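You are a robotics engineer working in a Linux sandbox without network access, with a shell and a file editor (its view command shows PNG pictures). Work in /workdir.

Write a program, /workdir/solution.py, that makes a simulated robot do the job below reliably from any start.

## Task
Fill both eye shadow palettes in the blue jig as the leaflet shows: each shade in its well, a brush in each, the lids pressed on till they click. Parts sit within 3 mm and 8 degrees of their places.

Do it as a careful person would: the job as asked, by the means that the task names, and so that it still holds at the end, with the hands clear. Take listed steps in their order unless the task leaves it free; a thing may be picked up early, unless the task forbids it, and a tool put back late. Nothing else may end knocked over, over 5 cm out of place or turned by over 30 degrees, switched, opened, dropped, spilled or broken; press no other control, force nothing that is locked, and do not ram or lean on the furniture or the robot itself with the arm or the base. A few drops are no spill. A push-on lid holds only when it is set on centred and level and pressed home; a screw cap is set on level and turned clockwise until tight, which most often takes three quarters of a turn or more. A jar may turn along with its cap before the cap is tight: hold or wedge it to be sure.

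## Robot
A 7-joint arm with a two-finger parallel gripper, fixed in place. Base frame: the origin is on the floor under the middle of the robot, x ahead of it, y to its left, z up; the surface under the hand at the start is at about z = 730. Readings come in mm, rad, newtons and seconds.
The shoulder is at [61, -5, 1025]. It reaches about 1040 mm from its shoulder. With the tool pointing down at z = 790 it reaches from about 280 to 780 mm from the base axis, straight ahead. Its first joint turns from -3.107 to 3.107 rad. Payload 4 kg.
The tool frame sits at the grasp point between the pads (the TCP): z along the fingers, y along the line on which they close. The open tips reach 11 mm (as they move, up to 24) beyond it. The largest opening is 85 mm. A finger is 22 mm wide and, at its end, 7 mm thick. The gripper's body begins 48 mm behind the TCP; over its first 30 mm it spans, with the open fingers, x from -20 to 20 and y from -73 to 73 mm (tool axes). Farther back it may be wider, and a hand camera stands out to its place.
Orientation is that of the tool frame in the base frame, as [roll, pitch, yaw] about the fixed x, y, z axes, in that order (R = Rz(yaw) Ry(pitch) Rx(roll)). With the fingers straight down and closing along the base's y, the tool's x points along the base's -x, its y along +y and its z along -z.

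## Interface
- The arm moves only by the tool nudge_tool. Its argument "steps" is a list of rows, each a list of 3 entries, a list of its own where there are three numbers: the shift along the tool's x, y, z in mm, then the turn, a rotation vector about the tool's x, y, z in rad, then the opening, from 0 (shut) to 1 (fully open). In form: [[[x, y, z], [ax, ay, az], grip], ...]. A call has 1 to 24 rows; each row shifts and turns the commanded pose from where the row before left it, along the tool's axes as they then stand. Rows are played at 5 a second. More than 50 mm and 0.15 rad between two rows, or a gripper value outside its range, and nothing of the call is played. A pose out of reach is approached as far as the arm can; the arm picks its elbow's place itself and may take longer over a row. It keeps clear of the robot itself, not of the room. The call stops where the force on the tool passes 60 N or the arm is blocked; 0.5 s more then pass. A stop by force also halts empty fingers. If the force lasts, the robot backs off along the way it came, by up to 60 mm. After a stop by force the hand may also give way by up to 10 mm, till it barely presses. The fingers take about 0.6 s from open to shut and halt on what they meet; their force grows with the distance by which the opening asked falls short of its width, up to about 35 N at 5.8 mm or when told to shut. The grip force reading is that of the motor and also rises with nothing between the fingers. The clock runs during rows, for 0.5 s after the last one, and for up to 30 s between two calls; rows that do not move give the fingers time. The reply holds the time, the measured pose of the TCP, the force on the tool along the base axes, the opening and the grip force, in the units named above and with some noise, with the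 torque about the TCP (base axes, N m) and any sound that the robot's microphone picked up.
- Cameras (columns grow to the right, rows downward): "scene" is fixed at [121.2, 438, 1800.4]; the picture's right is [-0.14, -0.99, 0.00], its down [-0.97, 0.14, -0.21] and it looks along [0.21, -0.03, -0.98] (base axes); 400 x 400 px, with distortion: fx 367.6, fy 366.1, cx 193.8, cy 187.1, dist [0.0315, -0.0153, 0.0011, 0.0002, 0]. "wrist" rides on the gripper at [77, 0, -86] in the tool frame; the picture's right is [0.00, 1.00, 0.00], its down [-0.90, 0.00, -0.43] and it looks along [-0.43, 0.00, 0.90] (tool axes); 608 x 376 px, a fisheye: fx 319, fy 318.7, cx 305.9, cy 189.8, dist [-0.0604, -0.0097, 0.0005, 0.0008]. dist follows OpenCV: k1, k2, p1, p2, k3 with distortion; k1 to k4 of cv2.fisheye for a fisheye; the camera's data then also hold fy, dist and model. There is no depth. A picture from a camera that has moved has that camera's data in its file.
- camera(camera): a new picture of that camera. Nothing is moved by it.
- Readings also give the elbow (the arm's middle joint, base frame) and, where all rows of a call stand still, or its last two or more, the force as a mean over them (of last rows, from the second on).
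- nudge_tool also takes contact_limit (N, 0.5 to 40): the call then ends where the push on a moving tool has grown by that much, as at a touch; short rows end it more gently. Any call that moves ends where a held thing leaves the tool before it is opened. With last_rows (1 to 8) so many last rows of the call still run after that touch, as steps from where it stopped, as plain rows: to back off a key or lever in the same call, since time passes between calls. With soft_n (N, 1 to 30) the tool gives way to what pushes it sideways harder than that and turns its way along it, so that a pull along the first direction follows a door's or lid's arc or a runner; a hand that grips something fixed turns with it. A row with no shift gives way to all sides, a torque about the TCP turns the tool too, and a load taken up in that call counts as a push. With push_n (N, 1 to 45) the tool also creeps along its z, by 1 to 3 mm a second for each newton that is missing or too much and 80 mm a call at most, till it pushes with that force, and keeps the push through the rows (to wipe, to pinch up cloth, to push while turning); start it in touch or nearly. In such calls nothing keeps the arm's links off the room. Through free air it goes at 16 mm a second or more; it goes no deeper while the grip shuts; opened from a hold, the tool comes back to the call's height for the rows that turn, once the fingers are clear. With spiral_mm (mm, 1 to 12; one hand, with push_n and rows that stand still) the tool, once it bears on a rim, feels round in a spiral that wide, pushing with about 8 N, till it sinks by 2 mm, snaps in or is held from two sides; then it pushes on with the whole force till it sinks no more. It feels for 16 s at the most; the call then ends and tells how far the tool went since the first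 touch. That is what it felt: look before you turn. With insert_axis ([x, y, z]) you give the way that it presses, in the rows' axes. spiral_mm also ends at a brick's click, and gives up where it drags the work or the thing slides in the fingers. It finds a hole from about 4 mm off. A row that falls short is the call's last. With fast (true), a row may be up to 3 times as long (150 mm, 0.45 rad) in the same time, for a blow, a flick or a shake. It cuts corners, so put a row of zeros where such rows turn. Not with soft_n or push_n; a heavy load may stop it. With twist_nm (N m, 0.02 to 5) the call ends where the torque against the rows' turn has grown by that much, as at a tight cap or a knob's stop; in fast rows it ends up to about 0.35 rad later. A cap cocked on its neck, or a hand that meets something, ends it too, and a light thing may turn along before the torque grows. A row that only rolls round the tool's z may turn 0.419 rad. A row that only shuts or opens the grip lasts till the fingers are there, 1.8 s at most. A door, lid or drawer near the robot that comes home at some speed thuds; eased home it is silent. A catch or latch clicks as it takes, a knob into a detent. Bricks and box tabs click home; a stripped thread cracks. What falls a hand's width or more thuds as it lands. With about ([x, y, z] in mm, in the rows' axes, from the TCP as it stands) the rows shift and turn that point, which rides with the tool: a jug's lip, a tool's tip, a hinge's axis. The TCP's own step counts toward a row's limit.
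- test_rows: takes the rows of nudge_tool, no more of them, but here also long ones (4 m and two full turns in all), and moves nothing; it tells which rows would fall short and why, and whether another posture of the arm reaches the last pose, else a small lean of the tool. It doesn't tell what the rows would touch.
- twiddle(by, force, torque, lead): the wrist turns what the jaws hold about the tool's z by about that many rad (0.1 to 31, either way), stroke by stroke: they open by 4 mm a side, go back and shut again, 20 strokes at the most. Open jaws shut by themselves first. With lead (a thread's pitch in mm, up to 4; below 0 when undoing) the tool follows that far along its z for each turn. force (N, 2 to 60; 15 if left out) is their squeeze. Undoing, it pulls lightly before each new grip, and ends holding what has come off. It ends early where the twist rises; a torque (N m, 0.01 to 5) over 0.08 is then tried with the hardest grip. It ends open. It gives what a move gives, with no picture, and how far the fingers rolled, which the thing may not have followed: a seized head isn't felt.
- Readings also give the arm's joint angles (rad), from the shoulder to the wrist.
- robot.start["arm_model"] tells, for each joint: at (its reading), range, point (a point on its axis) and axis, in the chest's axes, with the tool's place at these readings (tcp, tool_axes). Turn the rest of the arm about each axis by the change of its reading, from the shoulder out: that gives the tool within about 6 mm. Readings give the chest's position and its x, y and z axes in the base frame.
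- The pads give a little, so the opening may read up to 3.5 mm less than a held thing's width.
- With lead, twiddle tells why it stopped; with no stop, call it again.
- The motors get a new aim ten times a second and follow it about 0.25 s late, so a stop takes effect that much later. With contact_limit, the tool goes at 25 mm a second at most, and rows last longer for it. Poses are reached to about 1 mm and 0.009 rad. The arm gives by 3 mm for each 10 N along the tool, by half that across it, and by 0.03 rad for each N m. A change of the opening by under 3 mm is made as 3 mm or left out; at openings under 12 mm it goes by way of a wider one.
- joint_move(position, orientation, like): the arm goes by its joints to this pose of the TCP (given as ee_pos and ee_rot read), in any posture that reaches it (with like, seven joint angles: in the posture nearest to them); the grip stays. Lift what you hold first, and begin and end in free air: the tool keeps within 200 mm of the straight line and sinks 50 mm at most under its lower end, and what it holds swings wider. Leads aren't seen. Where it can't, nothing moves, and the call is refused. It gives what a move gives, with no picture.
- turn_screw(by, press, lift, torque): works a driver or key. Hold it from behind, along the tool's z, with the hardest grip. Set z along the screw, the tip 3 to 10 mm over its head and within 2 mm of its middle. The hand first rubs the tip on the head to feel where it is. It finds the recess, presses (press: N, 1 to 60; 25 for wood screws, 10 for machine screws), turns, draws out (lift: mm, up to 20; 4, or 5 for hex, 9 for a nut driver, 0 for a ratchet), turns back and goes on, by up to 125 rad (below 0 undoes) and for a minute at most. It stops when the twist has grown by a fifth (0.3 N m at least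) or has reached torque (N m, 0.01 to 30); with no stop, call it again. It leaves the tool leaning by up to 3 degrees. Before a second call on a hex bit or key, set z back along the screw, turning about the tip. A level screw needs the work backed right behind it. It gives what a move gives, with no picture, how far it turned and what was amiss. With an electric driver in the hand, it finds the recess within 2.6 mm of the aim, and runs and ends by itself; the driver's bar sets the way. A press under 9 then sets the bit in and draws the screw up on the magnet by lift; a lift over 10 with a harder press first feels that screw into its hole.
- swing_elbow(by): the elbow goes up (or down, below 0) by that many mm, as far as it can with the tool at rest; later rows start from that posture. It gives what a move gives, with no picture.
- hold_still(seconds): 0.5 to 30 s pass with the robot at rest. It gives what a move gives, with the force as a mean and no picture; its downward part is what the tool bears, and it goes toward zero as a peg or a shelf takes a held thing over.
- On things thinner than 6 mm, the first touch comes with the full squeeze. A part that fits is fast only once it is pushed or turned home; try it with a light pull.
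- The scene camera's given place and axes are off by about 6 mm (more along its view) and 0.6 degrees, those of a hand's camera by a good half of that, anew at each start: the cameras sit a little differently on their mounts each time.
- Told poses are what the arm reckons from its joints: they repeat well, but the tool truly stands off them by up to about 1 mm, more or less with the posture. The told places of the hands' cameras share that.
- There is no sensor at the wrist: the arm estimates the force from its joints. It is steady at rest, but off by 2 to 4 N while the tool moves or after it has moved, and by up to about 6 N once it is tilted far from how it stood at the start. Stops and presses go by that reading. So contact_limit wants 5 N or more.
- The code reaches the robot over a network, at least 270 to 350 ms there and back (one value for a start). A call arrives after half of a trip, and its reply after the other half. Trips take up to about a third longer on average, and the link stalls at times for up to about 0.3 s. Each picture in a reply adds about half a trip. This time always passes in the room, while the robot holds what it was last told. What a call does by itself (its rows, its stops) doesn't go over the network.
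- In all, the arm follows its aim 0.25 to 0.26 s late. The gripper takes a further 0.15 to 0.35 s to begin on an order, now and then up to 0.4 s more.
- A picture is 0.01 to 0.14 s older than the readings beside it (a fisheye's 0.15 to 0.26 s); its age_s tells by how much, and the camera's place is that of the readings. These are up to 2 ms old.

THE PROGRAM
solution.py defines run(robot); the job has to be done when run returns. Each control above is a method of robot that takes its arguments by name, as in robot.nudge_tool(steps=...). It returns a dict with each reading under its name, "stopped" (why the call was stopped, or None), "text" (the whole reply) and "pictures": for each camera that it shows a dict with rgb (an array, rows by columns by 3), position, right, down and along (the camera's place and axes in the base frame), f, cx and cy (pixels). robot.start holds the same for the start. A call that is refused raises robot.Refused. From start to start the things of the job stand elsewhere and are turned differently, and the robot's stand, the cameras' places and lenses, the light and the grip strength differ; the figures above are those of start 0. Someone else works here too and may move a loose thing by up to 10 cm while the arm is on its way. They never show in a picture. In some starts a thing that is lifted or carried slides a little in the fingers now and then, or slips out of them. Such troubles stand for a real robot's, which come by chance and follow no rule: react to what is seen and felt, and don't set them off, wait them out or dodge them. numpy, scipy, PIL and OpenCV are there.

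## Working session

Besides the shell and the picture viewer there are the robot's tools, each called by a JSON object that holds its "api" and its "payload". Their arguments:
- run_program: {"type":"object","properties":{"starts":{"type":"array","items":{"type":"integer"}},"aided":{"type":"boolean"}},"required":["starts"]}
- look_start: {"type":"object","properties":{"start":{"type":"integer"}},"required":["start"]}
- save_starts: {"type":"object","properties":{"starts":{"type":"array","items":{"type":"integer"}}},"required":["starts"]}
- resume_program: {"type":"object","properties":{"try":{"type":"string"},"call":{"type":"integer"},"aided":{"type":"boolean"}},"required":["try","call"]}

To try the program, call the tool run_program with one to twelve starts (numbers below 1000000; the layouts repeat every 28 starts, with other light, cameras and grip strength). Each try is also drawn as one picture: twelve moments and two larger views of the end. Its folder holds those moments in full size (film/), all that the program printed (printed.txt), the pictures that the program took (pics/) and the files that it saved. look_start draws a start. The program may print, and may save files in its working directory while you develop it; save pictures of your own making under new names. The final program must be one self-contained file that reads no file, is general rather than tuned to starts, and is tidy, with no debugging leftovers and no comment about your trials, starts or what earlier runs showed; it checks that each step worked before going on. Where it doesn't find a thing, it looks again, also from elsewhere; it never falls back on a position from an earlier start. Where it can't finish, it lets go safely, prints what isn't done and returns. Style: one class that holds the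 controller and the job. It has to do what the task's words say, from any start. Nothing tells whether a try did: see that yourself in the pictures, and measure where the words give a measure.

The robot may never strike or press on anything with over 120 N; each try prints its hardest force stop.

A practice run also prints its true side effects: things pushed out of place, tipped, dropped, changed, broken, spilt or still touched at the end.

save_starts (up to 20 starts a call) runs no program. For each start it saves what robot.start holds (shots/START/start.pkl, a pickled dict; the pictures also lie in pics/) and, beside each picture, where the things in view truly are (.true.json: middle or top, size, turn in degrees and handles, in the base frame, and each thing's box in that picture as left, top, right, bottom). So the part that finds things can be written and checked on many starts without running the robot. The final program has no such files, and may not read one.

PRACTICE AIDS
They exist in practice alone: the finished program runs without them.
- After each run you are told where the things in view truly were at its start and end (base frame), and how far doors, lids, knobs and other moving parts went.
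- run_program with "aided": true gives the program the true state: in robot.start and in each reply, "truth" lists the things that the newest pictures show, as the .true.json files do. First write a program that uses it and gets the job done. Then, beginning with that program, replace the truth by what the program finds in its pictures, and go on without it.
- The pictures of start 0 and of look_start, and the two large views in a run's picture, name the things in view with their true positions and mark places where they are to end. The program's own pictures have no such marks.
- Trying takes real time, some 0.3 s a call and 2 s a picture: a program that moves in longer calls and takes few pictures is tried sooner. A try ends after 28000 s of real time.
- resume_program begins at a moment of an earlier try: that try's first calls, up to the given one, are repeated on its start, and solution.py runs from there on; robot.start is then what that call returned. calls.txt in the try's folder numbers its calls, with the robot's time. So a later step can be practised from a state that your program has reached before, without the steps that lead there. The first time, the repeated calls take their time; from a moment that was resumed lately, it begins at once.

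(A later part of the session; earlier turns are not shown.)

View /workdir/tmp/a.png

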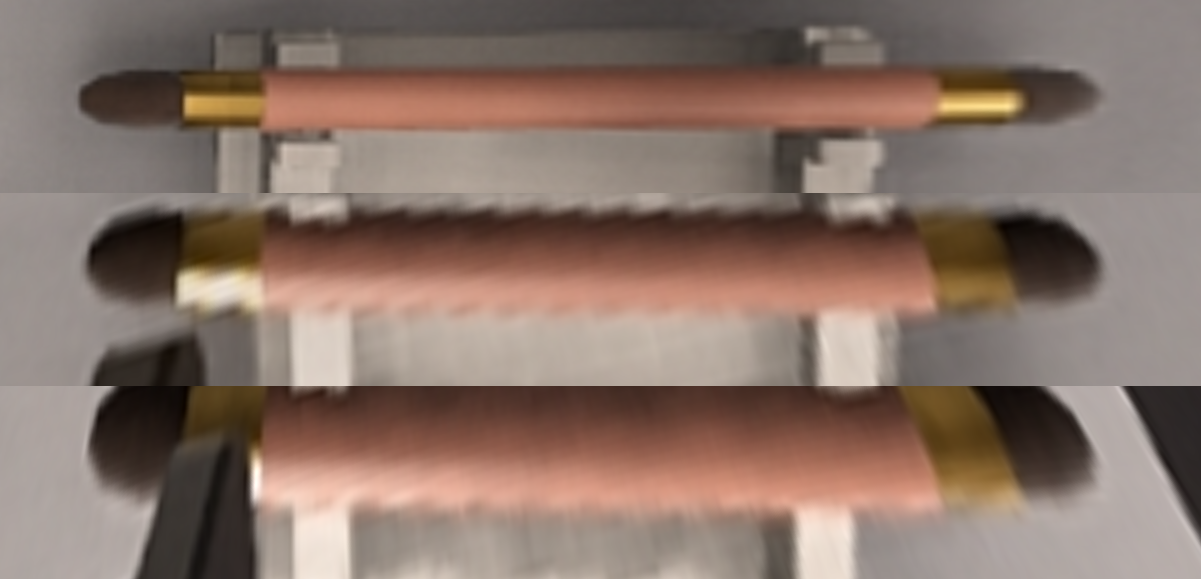

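```bash
cd /workdir && ls -la . src tmp runs && cat build.sh && cat src/00_head.py src/10_geometry.py src/20_arm.py
```

```text
.:
total 108
drwxr-xr-x  9 agent agent  4096 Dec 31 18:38 .
drwxr-xr-x 22 root  root   4096 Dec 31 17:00 ..
drwxr-xr-x  2 agent agent  4096 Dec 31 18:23 __pycache__
-rwxr-xr-x  1 agent agent   228 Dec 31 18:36 build.sh
-rw-r--r--  1 agent agent  1676 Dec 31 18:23 dev.py
-rw-r--r--  1 agent agent  1702 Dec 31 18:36 devtail.py
-rw-r--r--  1 agent agent   860 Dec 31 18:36 exp1.py
-rw-r--r--  1 agent agent  1852 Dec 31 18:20 geo.py
-rw-r--r--  1 agent agent 20839 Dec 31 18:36 job.py
-rw-r--r--  1 agent agent  1175 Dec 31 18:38 off.py
drwxr-xr-x  2 agent agent  4096 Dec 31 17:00 pics
drwxr-xr-x 10 agent agent  4096 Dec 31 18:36 runs
drwxr-xr-x 22 agent agent  4096 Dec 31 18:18 shots
-rw-r--r--  1 agent agent 23401 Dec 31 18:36 solution.py
drwxr-xr-x  2 agent agent  4096 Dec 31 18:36 src
drwxr-xr-x  3 agent agent  4096 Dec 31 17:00 start0
drwxr-xr-x  2 agent agent  4096 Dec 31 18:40 tmp

runs:
total 40
drwxr-xr-x 10 agent agent 4096 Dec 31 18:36 .
drwxr-xr-x  9 agent agent 4096 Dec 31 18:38 ..
drwxr-xr-x  3 agent agent 4096 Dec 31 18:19 002_start8
drwxr-xr-x  4 agent agent 4096 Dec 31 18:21 003_start8
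drwxr-xr-x  4 agent agent 4096 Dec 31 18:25 004_start8
drwxr-xr-x  4 agent agent 4096 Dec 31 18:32 005_start8
drwxr-xr-x  4 agent agent 4096 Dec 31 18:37 006_start0
drwxr-xr-x  4 agent agent 4096 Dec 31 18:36 006_start13
drwxr-xr-x  4 agent agent 4096 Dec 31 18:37 006_start3
drwxr-xr-x  4 agent agent 4096 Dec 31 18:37 006_start9

src:
total 36
drwxr-xr-x 2 agent agent  4096 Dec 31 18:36 .
drwxr-xr-x 9 agent agent  4096 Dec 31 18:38 ..
-rw-r--r-- 1 agent agent  1595 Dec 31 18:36 00_head.py
-rw-r--r-- 1 agent agent  1974 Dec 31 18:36 10_geometry.py
-rw-r--r-- 1 agent agent  2705 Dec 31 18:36 20_arm.py
-rw-r--r-- 1 agent agent 10824 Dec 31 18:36 30_camera.py
-rw-r--r-- 1 agent agent  3741 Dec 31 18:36 40_jig.py

tmp:
total 30968
drwxr-xr-x 2 agent agent     4096 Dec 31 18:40 .
drwxr-xr-x 9 agent agent     4096 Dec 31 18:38 ..
-rw-r--r-- 1 agent agent   519790 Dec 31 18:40 a.png
-rw-r--r-- 1 agent agent  2928828 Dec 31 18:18 all.png
-rw-r--r-- 1 agent agent   730325 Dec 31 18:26 b.png
-rw-r--r-- 1 agent agent      619 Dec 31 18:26 cal1.py
-rw-r--r-- 1 agent agent     2239 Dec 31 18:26 cal2.py
-rw-r--r-- 1 agent agent 26079028 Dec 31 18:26 cal8.pkl
-rw-r--r-- 1 agent agent      831 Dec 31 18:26 m1.py
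-rw-r--r-- 1 agent agent     1530 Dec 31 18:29 m2.py
-rw-r--r-- 1 agent agent      964 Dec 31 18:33 m3.py
-rw-r--r-- 1 agent agent  1402842 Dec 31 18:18 s0.png
-rw-r--r-- 1 agent agent     1123 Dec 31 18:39 t1.py
-rw-r--r-- 1 agent agent     1564 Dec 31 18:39 t2.py
-rw-r--r-- 1 agent agent     3385 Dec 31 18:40 t3.py
#!/bin/bash
# build.sh [experiment.py]
cd /workdir; cat src/*.py > job.py
if [ -n "$1" ]; then cat job.py devtail.py $1 > solution.py; else cp job.py solution.py; fi
python3 -c "import ast;ast.parse(open('solution.py').read())"
"""Fill two eye shadow palettes in the blue jig and press their lids on.

Lengths are in mm and angles in rad, in the base frame. A thing's pose is [x, y, z, roll, pitch, yaw]
of the middle of its underside, with its own x along its length. The hand's heading is the way that
its camera looks; the fingers close across it.
"""
from types import SimpleNamespace

import cv2
import numpy as np
from scipy import ndimage
from scipy.optimize import linear_sum_assignment
from scipy.spatial.transform import Rotation

UP = np.array([0.0, 0.0, 1.0])

# The robot.
FULL_GAP = 85.0
CAMERA_AT = np.array([77.0, 0.0, -86.0])
WRIST_BACK = 310.0
ARM_SPAN = 712.0
TABLE_GUESS = 730.0

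# The jig; its x runs to the right and its y away from the label.
JIG_HALF = (115.0, 87.0)
JIG_THICK = 6.0
SCREW_AT = (108.0, 80.0)
SCREW_RADIUS = 3.8

# Weights of red, green and blue that bring a kind of edge out.
BLUE = np.array([-1.0, 0.0, 1.0])


class PaletteJob:
    """Drives the arm, reads the pictures and does the job."""

    def __init__(self, robot):
        self.robot = robot
        self.note(robot.start)
        self.aim = self.tcp.copy()
        self.aim_axes = self.axes.copy()
        self.gap = min(self.opening, FULL_GAP)
        self.shoulder = np.add(robot.start["chest position"], robot.start["arm_model"]["point"][1])
        self.shoulder[:2] = robot.start["arm_model"]["point"][0][:2]
        self.heading = self.unwind(np.arctan2(-self.axes[1, 0], -self.axes[0, 0]), self.tcp)
        self.lean = 0.0
        self.table = TABLE_GUESS
        self.mount = np.zeros(6)
        self.jig = None

    # ------------------------------------------------------------------ geometry

    @staticmethod
    def unit(angle):
        return np.array([np.cos(angle), np.sin(angle), 0.0])

    @staticmethod
    def wrap(angle, period=2 * np.pi):
        return (angle + period / 2) % period - period / 2

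    @staticmethod
    def turn_of(pose):
        return Rotation.from_euler("xyz", pose[3:6]).as_matrix()

    def to_base(self, pose, points):
        return np.asarray(points, float) @ self.turn_of(pose).T + pose[:3]

    def to_local(self, pose, points):
        return (np.asarray(points, float) - pose[:3]) @ self.turn_of(pose)

    @staticmethod
    def hand_axes(heading, lean):
        """The tool's axes; with lean above 0 the fingers point forward along the heading."""
        return Rotation.from_euler("ZY", [heading, np.pi - lean]).as_matrix()

    @staticmethod
    def tip_length(gap):
        """How far the finger tips reach beyond the TCP; they swing on links 57 mm long."""
        return np.sqrt(57.15 ** 2 - (gap / 2 - 5.3) ** 2) - 33.2

    def bearing(self, point):
        return np.arctan2(point[1] - self.shoulder[1], point[0] - self.shoulder[0])

    def unwind(self, heading, point):
        """The value of a heading that lies within the last joint's range at this point."""
        middle = self.bearing(point) - np.pi
        return middle + self.wrap(heading - middle)

    def stretch(self, point, heading, lean):
        """The distance from the shoulder to the wrist for this pose of the hand."""
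        return np.linalg.norm(point - WRIST_BACK * self.hand_axes(heading, lean)[:, 2] - self.shoulder)

    def within_reach(self, point, heading, lean=0.0):
        """The point, drawn toward the robot as far as the arm needs."""
        point = np.array(point, float)
        while self.stretch(point, heading, lean) > ARM_SPAN and np.hypot(*point[:2]) > 300:
            point -= 5 * self.unit(self.bearing(point))
        return point

    # ------------------------------------------------------------------ the arm

    def note(self, reply):
        self.reply = reply
        self.tcp = np.array(reply["ee_pos"], float)
        self.axes = Rotation.from_euler("xyz", reply["ee_rot"]).as_matrix()
        self.opening = reply["opening"]

    def move(self, point, heading=None, lean=None, step=45.0, rest=0, **limits):
        """Go straight to a pose. Returns why the arm stopped short, or None."""
        heading = self.heading if heading is None else heading
        lean = self.lean if lean is None else lean
        start = np.r_[self.aim, self.heading, self.lean]
        way = np.r_[point, heading, lean] - start
        count = int(np.ceil(max(1, np.linalg.norm(way[:3]) / step, np.linalg.norm(way[3:]) / 0.13)))
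        poses = [start + way * min(i / count, 1) for i in range(1, count + rest + 1)]
        for first in range(0, len(poses), 24):
            rows = []
            for pose in poses[first:first + 24]:
                axes = self.hand_axes(*pose[3:])
                turn = Rotation.from_matrix(self.aim_axes.T @ axes).as_rotvec()
                rows.append([((pose[:3] - self.aim) @ self.aim_axes).tolist(), turn.tolist(), self.gap / FULL_GAP])
                self.aim, self.aim_axes, (self.heading, self.lean) = pose[:3], axes, pose[3:]
            self.note(self.robot.nudge_tool(steps=rows, **limits))
            if self.reply["stopped"] or np.linalg.norm(self.tcp - self.aim) > 8:
                self.adopt_pose(turned=bool(np.abs(way[3:]).max() > 0.02))
                return self.reply["stopped"] or "the arm fell short"
        return None

    def adopt_pose(self, turned):
        """After a stop the next rows begin where the tool stands."""
        self.aim = self.tcp.copy()
        if turned:
            self.aim_axes = self.axes.copy()
            self.heading += self.wrap(np.arctan2(-self.axes[0, 1], -self.axes[1, 1]) + np.pi * 0 - self.heading) * 0
            self.heading += self.wrap(np.arctan2(-self.axes[0, 1], self.axes[1, 1]) - self.heading)
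            self.lean = np.arcsin(self.axes[:, 2] @ self.unit(self.heading))

    def go(self, point, heading=None, lean=None):
        """A move through free air, which has to arrive."""
        why = self.move(point, heading, lean)
        if why:
            raise RuntimeError(f"a move was stopped ({why})")

    def set_gap(self, gap):
        self.gap = float(np.clip(gap, 0, FULL_GAP))
        self.move(self.aim)

    def feel_down(self, depth, limit=6.0, step=0.8):
        """Sink slowly till something is felt; tells whether it was."""
        return self.move(self.aim - depth * UP, step=step, contact_limit=limit) is not None
```

```bash
cd /workdir && cat src/30_camera.py src/40_jig.py
```

```text
    # ------------------------------------------------------------------ pictures

    def look(self):
        """A picture of the wrist camera, placed by the tool's pose."""
        view = self.view_of(self.robot.camera(camera="wrist")["pictures"]["wrist"])
        view.tcp, view.tool, view.opening = self.tcp, self.axes, self.opening
        self.place_camera(view, self.mount)
        self.mask_hand(view)
        return view

    @staticmethod
    def view_of(picture):
        rgb = np.asarray(picture["rgb"], np.float32)
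        axes = np.array([picture["right"], picture["down"], picture["along"]], float)
        return SimpleNamespace(
            rgb=rgb, seen=np.ones(rgb.shape[:2], np.uint8), origin=np.array(picture["position"], float),
            axes=axes, told_axes=axes, fisheye=picture.get("model") == "fisheye",
            focal=np.array([picture["f"], picture.get("fy", picture["f"])]),
            centre=np.array([picture["cx"], picture["cy"]]), dist=np.r_[picture.get("dist", []), np.zeros(5)])

    @staticmethod
    def place_camera(view, mount):
        """Apply the camera's shift (tool axes) and turn (its own axes) on its mount."""
        view.origin = view.tcp + view.tool @ (CAMERA_AT + mount[:3])
        view.axes = Rotation.from_rotvec(mount[3:]).as_matrix() @ view.told_axes

    def mask_hand(self, view):
        """Mark the fingers and the dark corners of the picture as not seen."""
        half, tip = view.opening / 2, self.tip_length(view.opening)
        pad = 11.5, [(half, tip), (half + 7, tip), (half + 16, tip - 32), (half, tip - 38)]
        links = 20, [(half, tip - 40), (half + 32, tip - 46), (72, -64), (half / 2, -64)]
        for side in (-1, 1):
            for width, shape in (pad, links):
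                corners = np.array([(x, side * y, z) for x in (-width, width) for y, z in shape])
                pixels = self.project(view, view.tcp + corners @ view.tool.T)
                cv2.fillConvexPoly(view.seen, cv2.convexHull(pixels.round().astype(np.int32)), 0)
        rows, columns = np.indices(view.seen.shape)
        view.seen[np.hypot(columns - view.centre[0], rows - view.centre[1]) > 0.96 * view.focal[0]] = 0
        view.seen = cv2.erode(view.seen, np.ones((3, 3), np.uint8), borderValue=0)

    @staticmethod
    def project(view, points):
        x, y, z = np.moveaxis((points - view.origin) @ view.axes.T, -1, 0)
        k = view.dist
        if view.fisheye:
            off = np.hypot(x, y) + 1e-9
            angle = np.minimum(np.arctan2(off, z), 1.5)
            scale = angle * np.polyval([k[3], k[2], k[1], k[0], 1], angle ** 2) / off
            flat = x * scale, y * scale
        else:
            x, y = np.clip([x / z, y / z], -1.2, 1.2)
            r2 = x * x + y * y
            scale = np.polyval([k[4], k[1], k[0], 1], r2)
            flat = (x * scale + 2 * k[2] * x * y + k[3] * (r2 + 2 * x * x),
                    y * scale + 2 * k[3] * x * y + k[2] * (r2 + 2 * y * y))
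        return np.stack(flat, -1) * view.focal + view.centre

    @staticmethod
    def sample(view, pixels):
        """The colours at a grid of pixels, and which of them are seen."""
        pixels = pixels.astype(np.float32)
        return (cv2.remap(view.rgb, pixels, None, cv2.INTER_CUBIC),
                cv2.remap(view.seen, pixels, None, cv2.INTER_NEAREST) > 0)

    def grid(self, pose, half, cell):
        """Points on a level sheet round a pose: columns run along its x, rows along its y."""
        x, y = np.meshgrid(*[np.arange(-(h // cell), h // cell + 1) * cell for h in half])
        return self.to_base(pose, np.stack([x, y, 0 * x], -1))

    def from_above(self, view, points):
        return self.sample(view, self.project(view, points))

    def best_boxes(self, feature, points, half, pattern, count=1):
        """Where a pattern matches a map best, over all turns: a list of (score, pose).

        pattern(x, y) gives a box's positive and negative zones; the score is the difference of their means.
        """
        along = points[0, 1] - points[0, 0]
        cell, base_yaw = np.linalg.norm(along), np.arctan2(along[1], along[0])
        span = np.arange(-((np.hypot(*half) + 16) // cell), (np.hypot(*half) + 16) // cell + 1) * cell
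        x, y = np.meshgrid(span, span)
        best, turns = np.full(feature.shape, -np.inf, np.float32), np.zeros(feature.shape)
        for turn in np.linspace(0, np.pi, 72, endpoint=False):
            plus, minus = pattern(np.abs(x * np.cos(turn) + y * np.sin(turn)) - half[0],
                                  np.abs(y * np.cos(turn) - x * np.sin(turn)) - half[1])
            kernel = (plus / plus.sum() - minus / minus.sum()).astype(np.float32)
            score = cv2.filter2D(feature.astype(np.float32), -1, kernel, borderType=cv2.BORDER_CONSTANT)
            turns[score > best] = turn
            best = np.maximum(best, score)
        found = []
        for _ in range(count):
            at = np.unravel_index(best.argmax(), best.shape)
            pose = np.r_[points[at], 0, 0, base_yaw + turns[at]]
            found.append((float(best[at]), pose))
            best[(np.abs(self.to_local(pose, points)[..., :2]) < 1.2 * np.array(half)).all(-1)] = -np.inf
        return found

    @staticmethod
    def solid(x, y):
        """The pattern of a filled box; x and y tell how far a point lies outside its ends and sides."""
        out = np.maximum(x, y)
        return out < 0, (out > 2) & (out < 14)

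    # ------------------------------------------------------------------ fitting outlines

    @staticmethod
    def circle(x, y, z, radius, count):
        """Edge points and their directions; the inside is on the left, seen from above."""
        angles = np.linspace(0, 2 * np.pi, count, endpoint=False)
        out = np.stack([np.cos(angles), np.sin(angles), 0 * angles], -1)
        return np.array([x, y, z]) + radius * out, np.cross(UP, out)

    def box_outline(self, half, profile, eye, margin, inner=False, spacing=3.0):
        """The silhouette of a box's four walls from the eye. profile lists corners as (outward, height)."""
        profile = np.asarray(profile, float)
        points, directions = [], []
        for side in range(4):
            out, along = self.unit(side * np.pi / 2), self.unit((side + 1) * np.pi / 2)
            reach, length = half[side % 2] + profile[:, 0], half[1 - side % 2] - margin
            slant = (reach - eye @ out) / (eye[2] - profile[:, 1])
            pick = slant.argmin() if inner else slant.argmax()
            steps = np.linspace(-length, length, int(2 * length / spacing) + 1)[:, None]
            points.append(reach[pick] * out + profile[pick, 1] * UP + steps * along)
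            directions.append(np.ones_like(steps) * (-along if inner else along))
        return np.vstack(points), np.vstack(directions)

    def find_edges(self, view, pose, outline, reach):
        """Search across an outline for the steepest fall of its tint.

        Returns the model points that are in view, the edge's pixels and normals, and which are clear.
        """
        parts = outline(self.to_local(pose, view.origin))
        points, directions = (np.vstack([part[i] for part in parts]) for i in (0, 1))
        tints = np.vstack([np.tile(part[2], (len(part[0]), 1)) for part in parts])
        pixels = self.project(view, self.to_base(pose, points))
        along = self.project(view, self.to_base(pose, points + 0.1 * directions)) - pixels
        along /= np.linalg.norm(along, axis=1, keepdims=True)
        normals = np.stack([-along[:, 1], along[:, 0]], -1)
        offsets = np.arange(-reach - 1, reach + 1.01, 0.25)
        lines = pixels[:, None] + offsets[:, None] * normals[:, None]
        colours, seen = zip(*[self.sample(view, lines + shift * along[:, None]) for shift in (-1, 0, 1)])
        level = np.einsum("ntc,nc->nt", np.mean(colours, 0), tints)
        fall = -4 * ndimage.gaussian_filter1d(level, 2.0, axis=1, order=1, mode="nearest")
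        rank = fall * np.exp(-0.5 * (offsets / reach) ** 2) * seen[1]
        peak = rank[:, 2:-2].argmax(1) + 2
        index = np.arange(len(peak))
        for _ in range(3):
            peak = np.clip(peak + np.sign(fall[index, peak + 1] - fall[index, peak - 1]).astype(int)
                           * (np.maximum(fall[index, peak + 1], fall[index, peak - 1]) > fall[index, peak]),
                           1, len(offsets) - 2)
        before, top, after = (fall[index, peak + i] for i in (-1, 0, 1))
        fine = 0.125 * np.clip((before - after) / np.minimum(before - 2 * top + after, -1e-6), -1, 1)
        clear = (top > 4) & (top >= np.maximum(before, after)) & seen[1][index, peak]
        visible = seen[1][:, np.abs(offsets) <= 2].all(1)
        edges = pixels + (offsets[peak] + fine)[:, None] * normals
        return points[visible], edges[visible], normals[visible], clear[visible]

    def fit(self, views, outline, pose, slack, reaches, mount_slack=None):
        """Move a pose till its outline lies on the edges in the views.

        slack tells how far each entry may be off, reaches how far (px) each round searches. With mount_slack
        the camera's mount is fitted too. Returns the pose and the share of the outline that was matched.
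        """
        prior = np.r_[pose, self.mount]
        spread = np.r_[slack, np.zeros(6) if mount_slack is None else mount_slack]
        free = np.flatnonzero(spread)
        state, share = prior.copy(), 0.0

        def misses(trial):
            if mount_slack is not None:
                for view in views:
                    self.place_camera(view, trial[6:])
            return np.concatenate([((self.project(view, self.to_base(trial, points)) - edges) * normals).sum(1)
                                   for view, (points, edges, normals, _) in zip(views, found)])

        for reach in reaches:
            found = [self.find_edges(view, state, outline, reach) for view in views]
            clear = np.concatenate([part[3] for part in found])
            if clear.sum() < 12:
                return np.array(pose, float), 0.0
            miss = misses(state)
            slopes = np.stack([(misses(state + 1e-3 * spread[i] * np.eye(12)[i]) - miss) / 1e-3 for i in free], 1)
            for scale in (reach, reach / 2, reach / 4, reach / 6, reach / 6):
                weights = clear / (1 + (miss / max(scale, 0.4)) ** 2) ** 2
                drift = (state - prior)[free] / spread[free]
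                step = np.linalg.solve(slopes.T @ (weights[:, None] * slopes) + np.eye(len(free)),
                                       -slopes.T @ (weights * miss) - drift)
                state[free] += step * spread[free]
                miss = misses(state)
            share = float(np.mean(clear & (np.abs(miss) < 1.0)))
        self.mount = state[6:]
        return state[:6], share

    # ------------------------------------------------------------------ the jig

    def jig_outline(self, eye):
        plate = self.box_outline(JIG_HALF, [(0, 0), (0, JIG_THICK)], eye, margin=10, spacing=8) + (BLUE,)
        screws = [self.circle(x * SCREW_AT[0], y * SCREW_AT[1], JIG_THICK + 0.2, SCREW_RADIUS, 16) + (-BLUE,)
                  for x in (-1, 1) for y in (-1, 1)]
        return [plate] + screws

    def spot_jig(self, view):
        """The best guess at the jig in one picture, and how well it matches."""
        points = self.grid(np.r_[view.origin[:2], self.table + JIG_THICK, 0, 0, 0], (800, 800), 5)
        rgb, seen = self.from_above(view, points)
        blue = seen & (rgb @ BLUE > 0.2 * (rgb[..., 0] + rgb[..., 2] + 20))
        score, pose = self.best_boxes(blue, points, JIG_HALF, self.solid)[0]
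        pose[2] = self.table
        return score, pose

    def face_jig(self, view, pose):
        """Turn the jig's pose so that its white label is in front."""
        strip = np.stack(np.meshgrid(np.linspace(-25, 25, 11), np.linspace(-85, -73, 7), JIG_THICK), -1)[:, :, 0]
        poses = [pose, pose + [0, 0, 0, 0, 0, np.pi]]
        blues = [np.mean(self.from_above(view, self.to_base(option, strip))[0] @ BLUE) for option in poses]
        return poses[int(np.argmin(blues))]

    def find_jig(self):
        """Take a hint from the fixed camera, then look for the jig with the wrist camera."""
        score, hint = self.spot_jig(self.view_of(self.robot.start["pictures"]["scene"]))
        bearings = [self.bearing(hint)] if score > 0.3 else []
        bearings += [self.bearing(self.tcp) + turn for turn in (0, 0.5, -0.5, 1.0, -1.0)]
        for bearing in bearings:
            point = self.shoulder + 470 * self.unit(bearing)
            point[2] = self.table + 250
            self.go(point, bearing - 0.4)
            view = self.look()
            score, pose = self.spot_jig(view)
            if score > 0.65:
                pose, share = self.fit([view], self.jig_outline, pose, [10, 10, 5, 0, 0, 0.1], (10, 5, 3))
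                if share > 0.5:
                    pose[2] = self.table
                    self.jig = self.face_jig(view, pose)
                    return
        raise RuntimeError("the blue jig was not found")

    def look_from(self, x, y, height, turn):
        """A picture with the camera over a point of the jig's frame, turned from looking along its x."""
        spot = self.to_base(self.jig, [x, y, height])
        heading = self.unwind(self.jig[5] + turn, spot)
        self.go(self.within_reach(spot + CAMERA_AT[0] * self.unit(heading), heading), heading, 0.0)
        return self.look()

    def calibrate(self):
        """Feel the jig's height; fit its place and the camera's mount to views from several sides."""
        views = [self.look_from(-110, 0, 170, 0), self.look_from(-105, 0, 100, 0)]
        self.go(self.to_base(self.jig, [0, 0, JIG_THICK + 12 + self.tip_length(self.opening)]))
        if not self.feel_down(24):
            raise RuntimeError("the jig was not felt under the fingers")
        self.table = self.tcp[2] - self.tip_length(self.opening) - JIG_THICK
        self.jig[2] = self.table
        self.go(self.aim + 60 * UP)
        views += [self.look_from(-60, 60, 150, -np.pi / 4), self.look_from(0, 85, 130, -np.pi / 2),
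                  self.look_from(105, 0, 100, np.pi), self.look_from(110, 0, 170, np.pi)]
        self.jig, share = self.fit(views, self.jig_outline, self.jig, [10, 10, 0, 0, 0, 0.1], (14, 8, 4, 2, 2),
                                   mount_slack=[4, 4, 4, 0.008, 0.008, 0.008])
        if share < 0.6:
            raise RuntimeError("the wrist camera could not be calibrated on the jig")
        return views
```

```bash
cd /workdir && cat devtail.py off.py exp1.py tmp/t2.py tmp/t1.py tmp/t3.py
```

```text
# ---- development only
import pickle, time
class Dev(PaletteJob):
    def __init__(s, robot):
        s.log=[]; s.tag=''; s.trace=open('trace.txt','w')
        super().__init__(robot)
    def say(s,*a):
        print(*[np.round(x,2).tolist() if isinstance(x,(np.ndarray,float,np.floating)) else x for x in a],file=s.trace); s.trace.flush()
    def look(s):
        import inspect
        cam=s.robot.camera
        def spy(**k):
            r=cam(**k); s.truth=r.get('truth'); return r
        rob=s.robot; s.robot=SimpleNamespace(camera=spy)
        try: v=super().look()
        finally: s.robot=rob
        v.tag=s.tag or '<'.join(f.function for f in inspect.stack()[1:4]); v.truth=s.truth; v.index=len(s.log); s.log.append(v); s.say('LOOK',v.index,v.tag); return v
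    def move(s,point,*a,**k):
        why=super().move(point,*a,**k); r=s.reply
        s.say('  mv',r['t'],np.array(point,float),'h',np.degrees(s.heading),'l',s.lean,'err',s.tcp-point,'F',r['force'],'o',r['opening'],r['gripper_force'],'q',np.array(r['joint angles']),(why or '')[:70],[l for l in r['text'].split('\n') if 'sound' in l or 'heard' in l] or '')
        return why
    def fit(s,views,outline,pose,*a,**k):
        p,sh=super().fit(views,outline,pose,*a,**k)
        s.say('  fit',[v.index for v in views],getattr(outline,'__name__',''),p[:3],np.degrees(p[3:]),'moved',(p-pose)[:3],'share',sh); return p,sh
    def dump(s):
        out=[]
        for v in s.log:
            d=dict(vars(v)); d['rgb']=cv2.imencode('.png',v.rgb.astype(np.uint8))[1]; d['seen']=None; out.append(d)
        pickle.dump(dict(views=out,state={k:getattr(s,k,None) for k in ('mount','jig','table','shoulder','things')}),open('log.pkl','wb'))
import sys; sys.path.insert(0,'/workdir')
import pickle, glob, time, numpy as np, cv2
from types import SimpleNamespace
import job
from job import *
np.set_printoptions(precision=2,suppress=True,linewidth=200)
def save(name,rgb):
    rgb=np.clip(rgb,0,255).astype(np.uint8); cv2.imwrite(name,np.ascontiguousarray(rgb[:,:,::-1]) if rgb.ndim==3 else rgb)
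def load(run):
    d=pickle.load(open(f'/workdir/runs/{run}/log.pkl','rb'))
    s=PaletteJob(SimpleNamespace(start=pickle.load(open('/workdir/shots/0/start.pkl','rb'))))
    for k,v in d['state'].items():
        if v is not None: setattr(s,k,v)
    V=[]
    for v in d['views']:
        v=SimpleNamespace(**v); v.rgb=cv2.imdecode(v.rgb,1).astype(np.float32); v.seen=np.ones(v.rgb.shape[:2],np.uint8)
        s.place_camera(v,s.mount); s.mask_hand(v); V.append(v)
    return s,V
def sheet(ims,cols):
    h=max(i.shape[0] for i in ims); w=max(i.shape[1] for i in ims); out=np.zeros((h*-(-len(ims)//cols),w*cols,3),np.float32)
    for k,i in enumerate(ims):
        if i.ndim==2: i=np.dstack([i]*3)
        out[k//cols*h:k//cols*h+i.shape[0],k%cols*w:k%cols*w+i.shape[1]]=i
    return out
def up(v): return v.rgb[::-1,::-1]
def run(robot):
    s=Dev(robot)
    try:
        s.find_jig(); s.calibrate(); s.say('mount',s.mount[:3],s.mount[3:]*100,s.jig,s.table)
        s.tag='survey'
        for a in [(-130,-70,200,np.pi),(-170,70,200,np.pi),(0,0,200,-np.pi/2),(130,-90,200,0),(200,70,200,0)]: s.look_from(*a)
        T={}
        for v in s.log:
            for t in v.truth: T[t['name']+str(np.round(np.array(t['centre'])/10))]=t
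        s.set_gap(40)
        for t in T.values():
            if 'shadow' in t['name'] and t['name'].split()[0] in ('grey','black','cream','brown','pink','gold'):
                c=np.array(t['centre']); c[2]=s.table+70
                if s.stretch(c,0,0)>700: continue
                s.tag=t['name']; h=s.unwind(s.bearing(c)-0.6,c)
                s.go(s.aim*[1,1,0]+UP*(s.table+130)); s.go(c+UP*60,h); s.go(c-UP*25); s.look()
    finally: s.dump()
import sys; sys.path.insert(0,'/workdir')
from off import *
def tones(s,view,points):
    rgb,seen=s.from_above(view,points); rgb=np.log(np.maximum(rgb,0)+4)
    cell=np.linalg.norm(points[0,1]-points[0,0])
    chroma=rgb-rgb.mean(-1,keepdims=True)
    pale=seen&(np.linalg.norm(chroma,axis=-1)<0.14)&(rgb.mean(-1)>4.0)
    ground=np.median(rgb[pale],0)*np.ones_like(rgb)
    for blur,tol in((60,0.3),(25,0.15)):
        d=rgb-ground; bare=seen&(np.abs(d.mean(-1))<tol)&(np.linalg.norm(d-d.mean(-1,keepdims=True),axis=-1)<0.06)
        w=cv2.GaussianBlur(bare.astype(np.float32),(0,0),blur/cell)
        ground=ground+cv2.GaussianBlur(d*bare[...,None],(0,0),blur/cell)/(w[...,None]+0.03)
    return rgb-ground,seen
ims=[]
for r in sys.argv[1:]:
    s,V=load(r); G=s.grid(s.jig+[0,0,6,0,0,0],(660,400),2)
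    t0=time.time()
    T=[tones(s,v,G) for v in V[1:12]]; print(time.time()-t0)
    W=np.array([seen*(v.origin[2]-736)**2/np.sum((G-v.origin)**2,-1)**2*1e5 for (t,seen),v in zip(T,V[1:12])])
    A=np.array([t for t,_ in T]); M=(A*W[...,None]).sum(0)/(W.sum(0)+1e-6)[...,None]
    odd=np.array([cv2.GaussianBlur(np.clip(np.abs(t).max(-1),0,0.25)*seen,(0,0),2)/(cv2.GaussianBlur(seen*1.0,(0,0),2)+1e-3)>0.07 for t,seen in T]); S=np.array([x for _,x in T])
    vote=(odd&S).sum(0)/np.maximum(S.sum(0),1)
    ims+= [(np.exp(M)*140)[::-1],(vote*255)[::-1]]
    b=[t for v in V[:12] for t in v.truth if 'brush' in t['name']][0]; q=s.to_local(s.jig,b['centre']); i,j=int(q[1]/2+200),int(q[0]/2+330); print('brush',np.exp(M[i-2:i+3,j]))
save('tmp/a.png',sheet(ims,2))
import sys; sys.path.insert(0,'/workdir')
from off import *
SH=dict(cream=(1.6,1.56,1.36),gold=(1.41,1.14,.5),orange=(1.53,.85,.35),pink=(1.6,1.0,1.16),red=(1.22,.38,.35),brown=(.7,.49,.36),grey=(.79,.81,.84),green=(.51,1.0,.5),teal=(.36,1.1,1.09),blue=(.39,.61,1.2),purple=(.83,.5,1.09),black=(.39,.38,.38))
for r in ('006_start0','006_start3','006_start9'):
  s,V=load(r)
  for v in V[12:]:
    t=[t for t in v.truth if t['name']==v.tag][0]; n=v.tag.split()[0]
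    c=np.array(SH[n]); ch=c-c.mean(); ch=ch/np.linalg.norm(ch)*1.4; 
    out=[]
    for name,tint in (('chroma',ch),('lum',-np.array([.3,.59,.11])*1.5)):
        if name=='chroma' and n in('grey','black') or name=='lum' and c.mean()>0.9: continue
        o=lambda eye:[s.circle(0,0,8,12.1,72)+(tint,)]
        p0=np.r_[t['centre'][:2],s.table,0,0,0]
        p,sh=s.fit([v],o,p0,[5,5,0,0,0,0],(8,4,2,2))
        p2,sh2=s.fit([v],o,p,[5,5,10,0,0,0],(2,2))
        p3,sh3=s.fit([v],o,p,[5,5,10,.2,.2,0],(2,2))
        out.append(f"{name} {(p-p0)[:3]@v.tool} {sh:.2f} dz {p2[2]-s.table:.2f} tilt {np.degrees(p3[3:5]).round(1)}")
    print(r[4:],n,' | '.join(out))
import sys; sys.path.insert(0,'/workdir')
from off import *
from scipy.spatial.transform import Rotation
L=pickle.load(open('runs/004_start8/log.pkl','rb'))
s=PaletteJob(SimpleNamespace(start=pickle.load(open('/workdir/shots/8/start.pkl','rb')))); s.table=730.15
V=[]
for l in L:
    v=s.view_of(l['pic']); v.tcp,v.tool,v.opening=l['p'],l['R'],l['last']['opening']; s.place_camera(v,s.mount); s.mask_hand(v); V.append(v)
s.jig,sh=s.fit(V[:11],s.jig_outline,np.r_[445,438,s.table,0,0,np.radians(-45)],[10,10,0,0,0,.1],(14,8,4,2,2),mount_slack=[5,5,8,.008,.008,.008])
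for v in V: s.place_camera(v,s.mount)
def prof(v,pose,pts,dirs,rng,tint=np.ones(3)/3):
    t=np.arange(rng[0],rng[1],0.05); P=np.asarray(pts,float)[:,None]+t[:,None]*np.asarray(dirs,float).reshape(-1,1,3)
    rgb,seen=s.from_above(v,s.to_base(pose,P)); ok=seen.all(1)
    if ok.sum()<2: return None
    f=(rgb@tint)[ok].mean(0); g=ndimage.gaussian_filter1d(f,2,order=1)/0.05
    pk=[i for i in range(1,len(g)-1) if abs(g[i])>=abs(g[i-1]) and abs(g[i])>abs(g[i+1]) and abs(g[i])>0.22*abs(g).max()]
    return ' '.join(f'{t[i]:.2f}({g[i]:.0f})' for i in pk)
if __name__=='__main__':
    print(s.jig,s.mount,sh)
    for i in (2,5,8,9):
        v=V[i]; print('jig view',i,s.to_local(s.jig,v.origin))
        for z in (6,11):
            for x in (-85,85): print('  z',z,'x',x,prof(v,s.jig,[(x+d,0,z) for d in np.linspace(-4,4,5)],(0,1,0),(-80,80)))
        for y in (25,62): print('  y',y,'z11',prof(v,s.jig,[(0,y+d,11) for d in np.linspace(-2,2,5)],(1,0,0),(-104,104)))
    LUM=np.ones(3)/3
    def co(eye): return [s.box_outline((96,28),[(0,0),(0,6),(-2.5,10)],eye,6)+(-LUM,)]
    p,sh=s.fit([V[i] for i in (19,33,34,35,36)],co,np.r_[216,569,s.table,0,0,np.radians(-45)],[3,3,0,0,0,.03],(4,2,2)); print('black',p,np.degrees(p[5]),sh)
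    for i in (33,34):
        v=V[i]; print(i,s.to_local(p,v.origin))
        for x in ((-15,15) if i==33 else (45,75)):
            print(' y',x,prof(v,p,[(x+d,0,10) for d in (-1,0,1)],(0,1,0),(-35,32)))
        print(' x',prof(v,p,[(0,9+d,10) for d in (-1,0,1)],(1,0,0),(-35,35) if i==33 else (25,100)))
        print(' xs',prof(v,p,[(0,-15+d,10) for d in (-1,0,1)],(1,0,0),(55,100)))
    GOLD=np.array([.7,.3,-1])
    for w in (1.0,):
      def lo(eye):
        pr=[(0,0),(0,11),(-w,0),(-w,11)]
        return [s.box_outline((96,28),pr,eye,5)+(GOLD,),s.box_outline((96,28),pr,eye,5,inner=True)+(GOLD,)]
      p,sh=s.fit([V[i] for i in (33,34,35,36)],lo,np.r_[265,638,s.table,0,0,np.radians(-45)],[20,20,0,0,0,.1],(20,10,4,2,2)); print('lid',p,np.degrees(p[5]),sh)
    for i in (33,34,35,36):
        v=V[i]; print(i,s.to_local(p,v.origin))
        e=s.to_local(p,v.origin)
        for z in(0,11):
          print(' y z',z,prof(v,p,[(np.clip(e[0],-80,80)+d,0,z) for d in range(-8,9,2)],(0,1,0),(-45,45),GOLD),'| x',prof(v,p,[(0,d,z) for d in range(-8,9,2)],(1,0,0),(80,115),GOLD))
    b=np.r_[317,336,s.table+13,0,0,np.radians(-46)]
    for i in (31,):
        v=V[i]; print('brush',s.to_local(b,v.origin))
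        print(prof(v,b,[(d,0,0) for d in range(-25,0,3)],(0,1,0),(-9,9),np.array([1,-.5,-.5])))
        print(prof(v,b,[(0,d,3.8) for d in (-1,0,1)],(1,0,0),(-75,75),np.array([0,1,-1])))
        print(prof(v,b,[(0,d,0) for d in (-.5,0,.5)],(1,0,0),(-75,75)))
        save('tmp/a.png',np.vstack([s.from_above(V[k],s.grid(b+[0,0,2,0,0,0],(75,12),0.125))[0] for k in (31,29,30)]))
```

```bash
cd /workdir && python3 tmp/t2.py 006_start0 006_start3 006_start9 && cat shots/0/*.true.json 2>/dev/null | head -c 3000; ls shots/0 shots/0/pics 2>/dev/null
```

```text
1.5925166606903076
brush [[1.45 1.07 0.93]
 [1.35 0.98 0.85]
 [1.15 0.84 0.73]
 [0.99 0.8  0.73]
 [0.96 0.87 0.83]]
1.5382575988769531
brush [[1.39 1.02 0.88]
 [1.36 0.98 0.84]
 [1.21 0.88 0.75]
 [1.1  0.85 0.75]
 [1.04 0.89 0.82]]
1.586308240890503
brush [[1.4  1.04 0.91]
 [1.27 0.92 0.81]
 [1.08 0.81 0.72]
 [0.99 0.83 0.76]
 [0.96 0.9  0.85]]
shots/0:
pics
start.pkl

shots/0/pics:
000_scene.json
000_scene.png
000_scene.true.json
000_wrist.json
000_wrist.png
000_wrist.true.json
```

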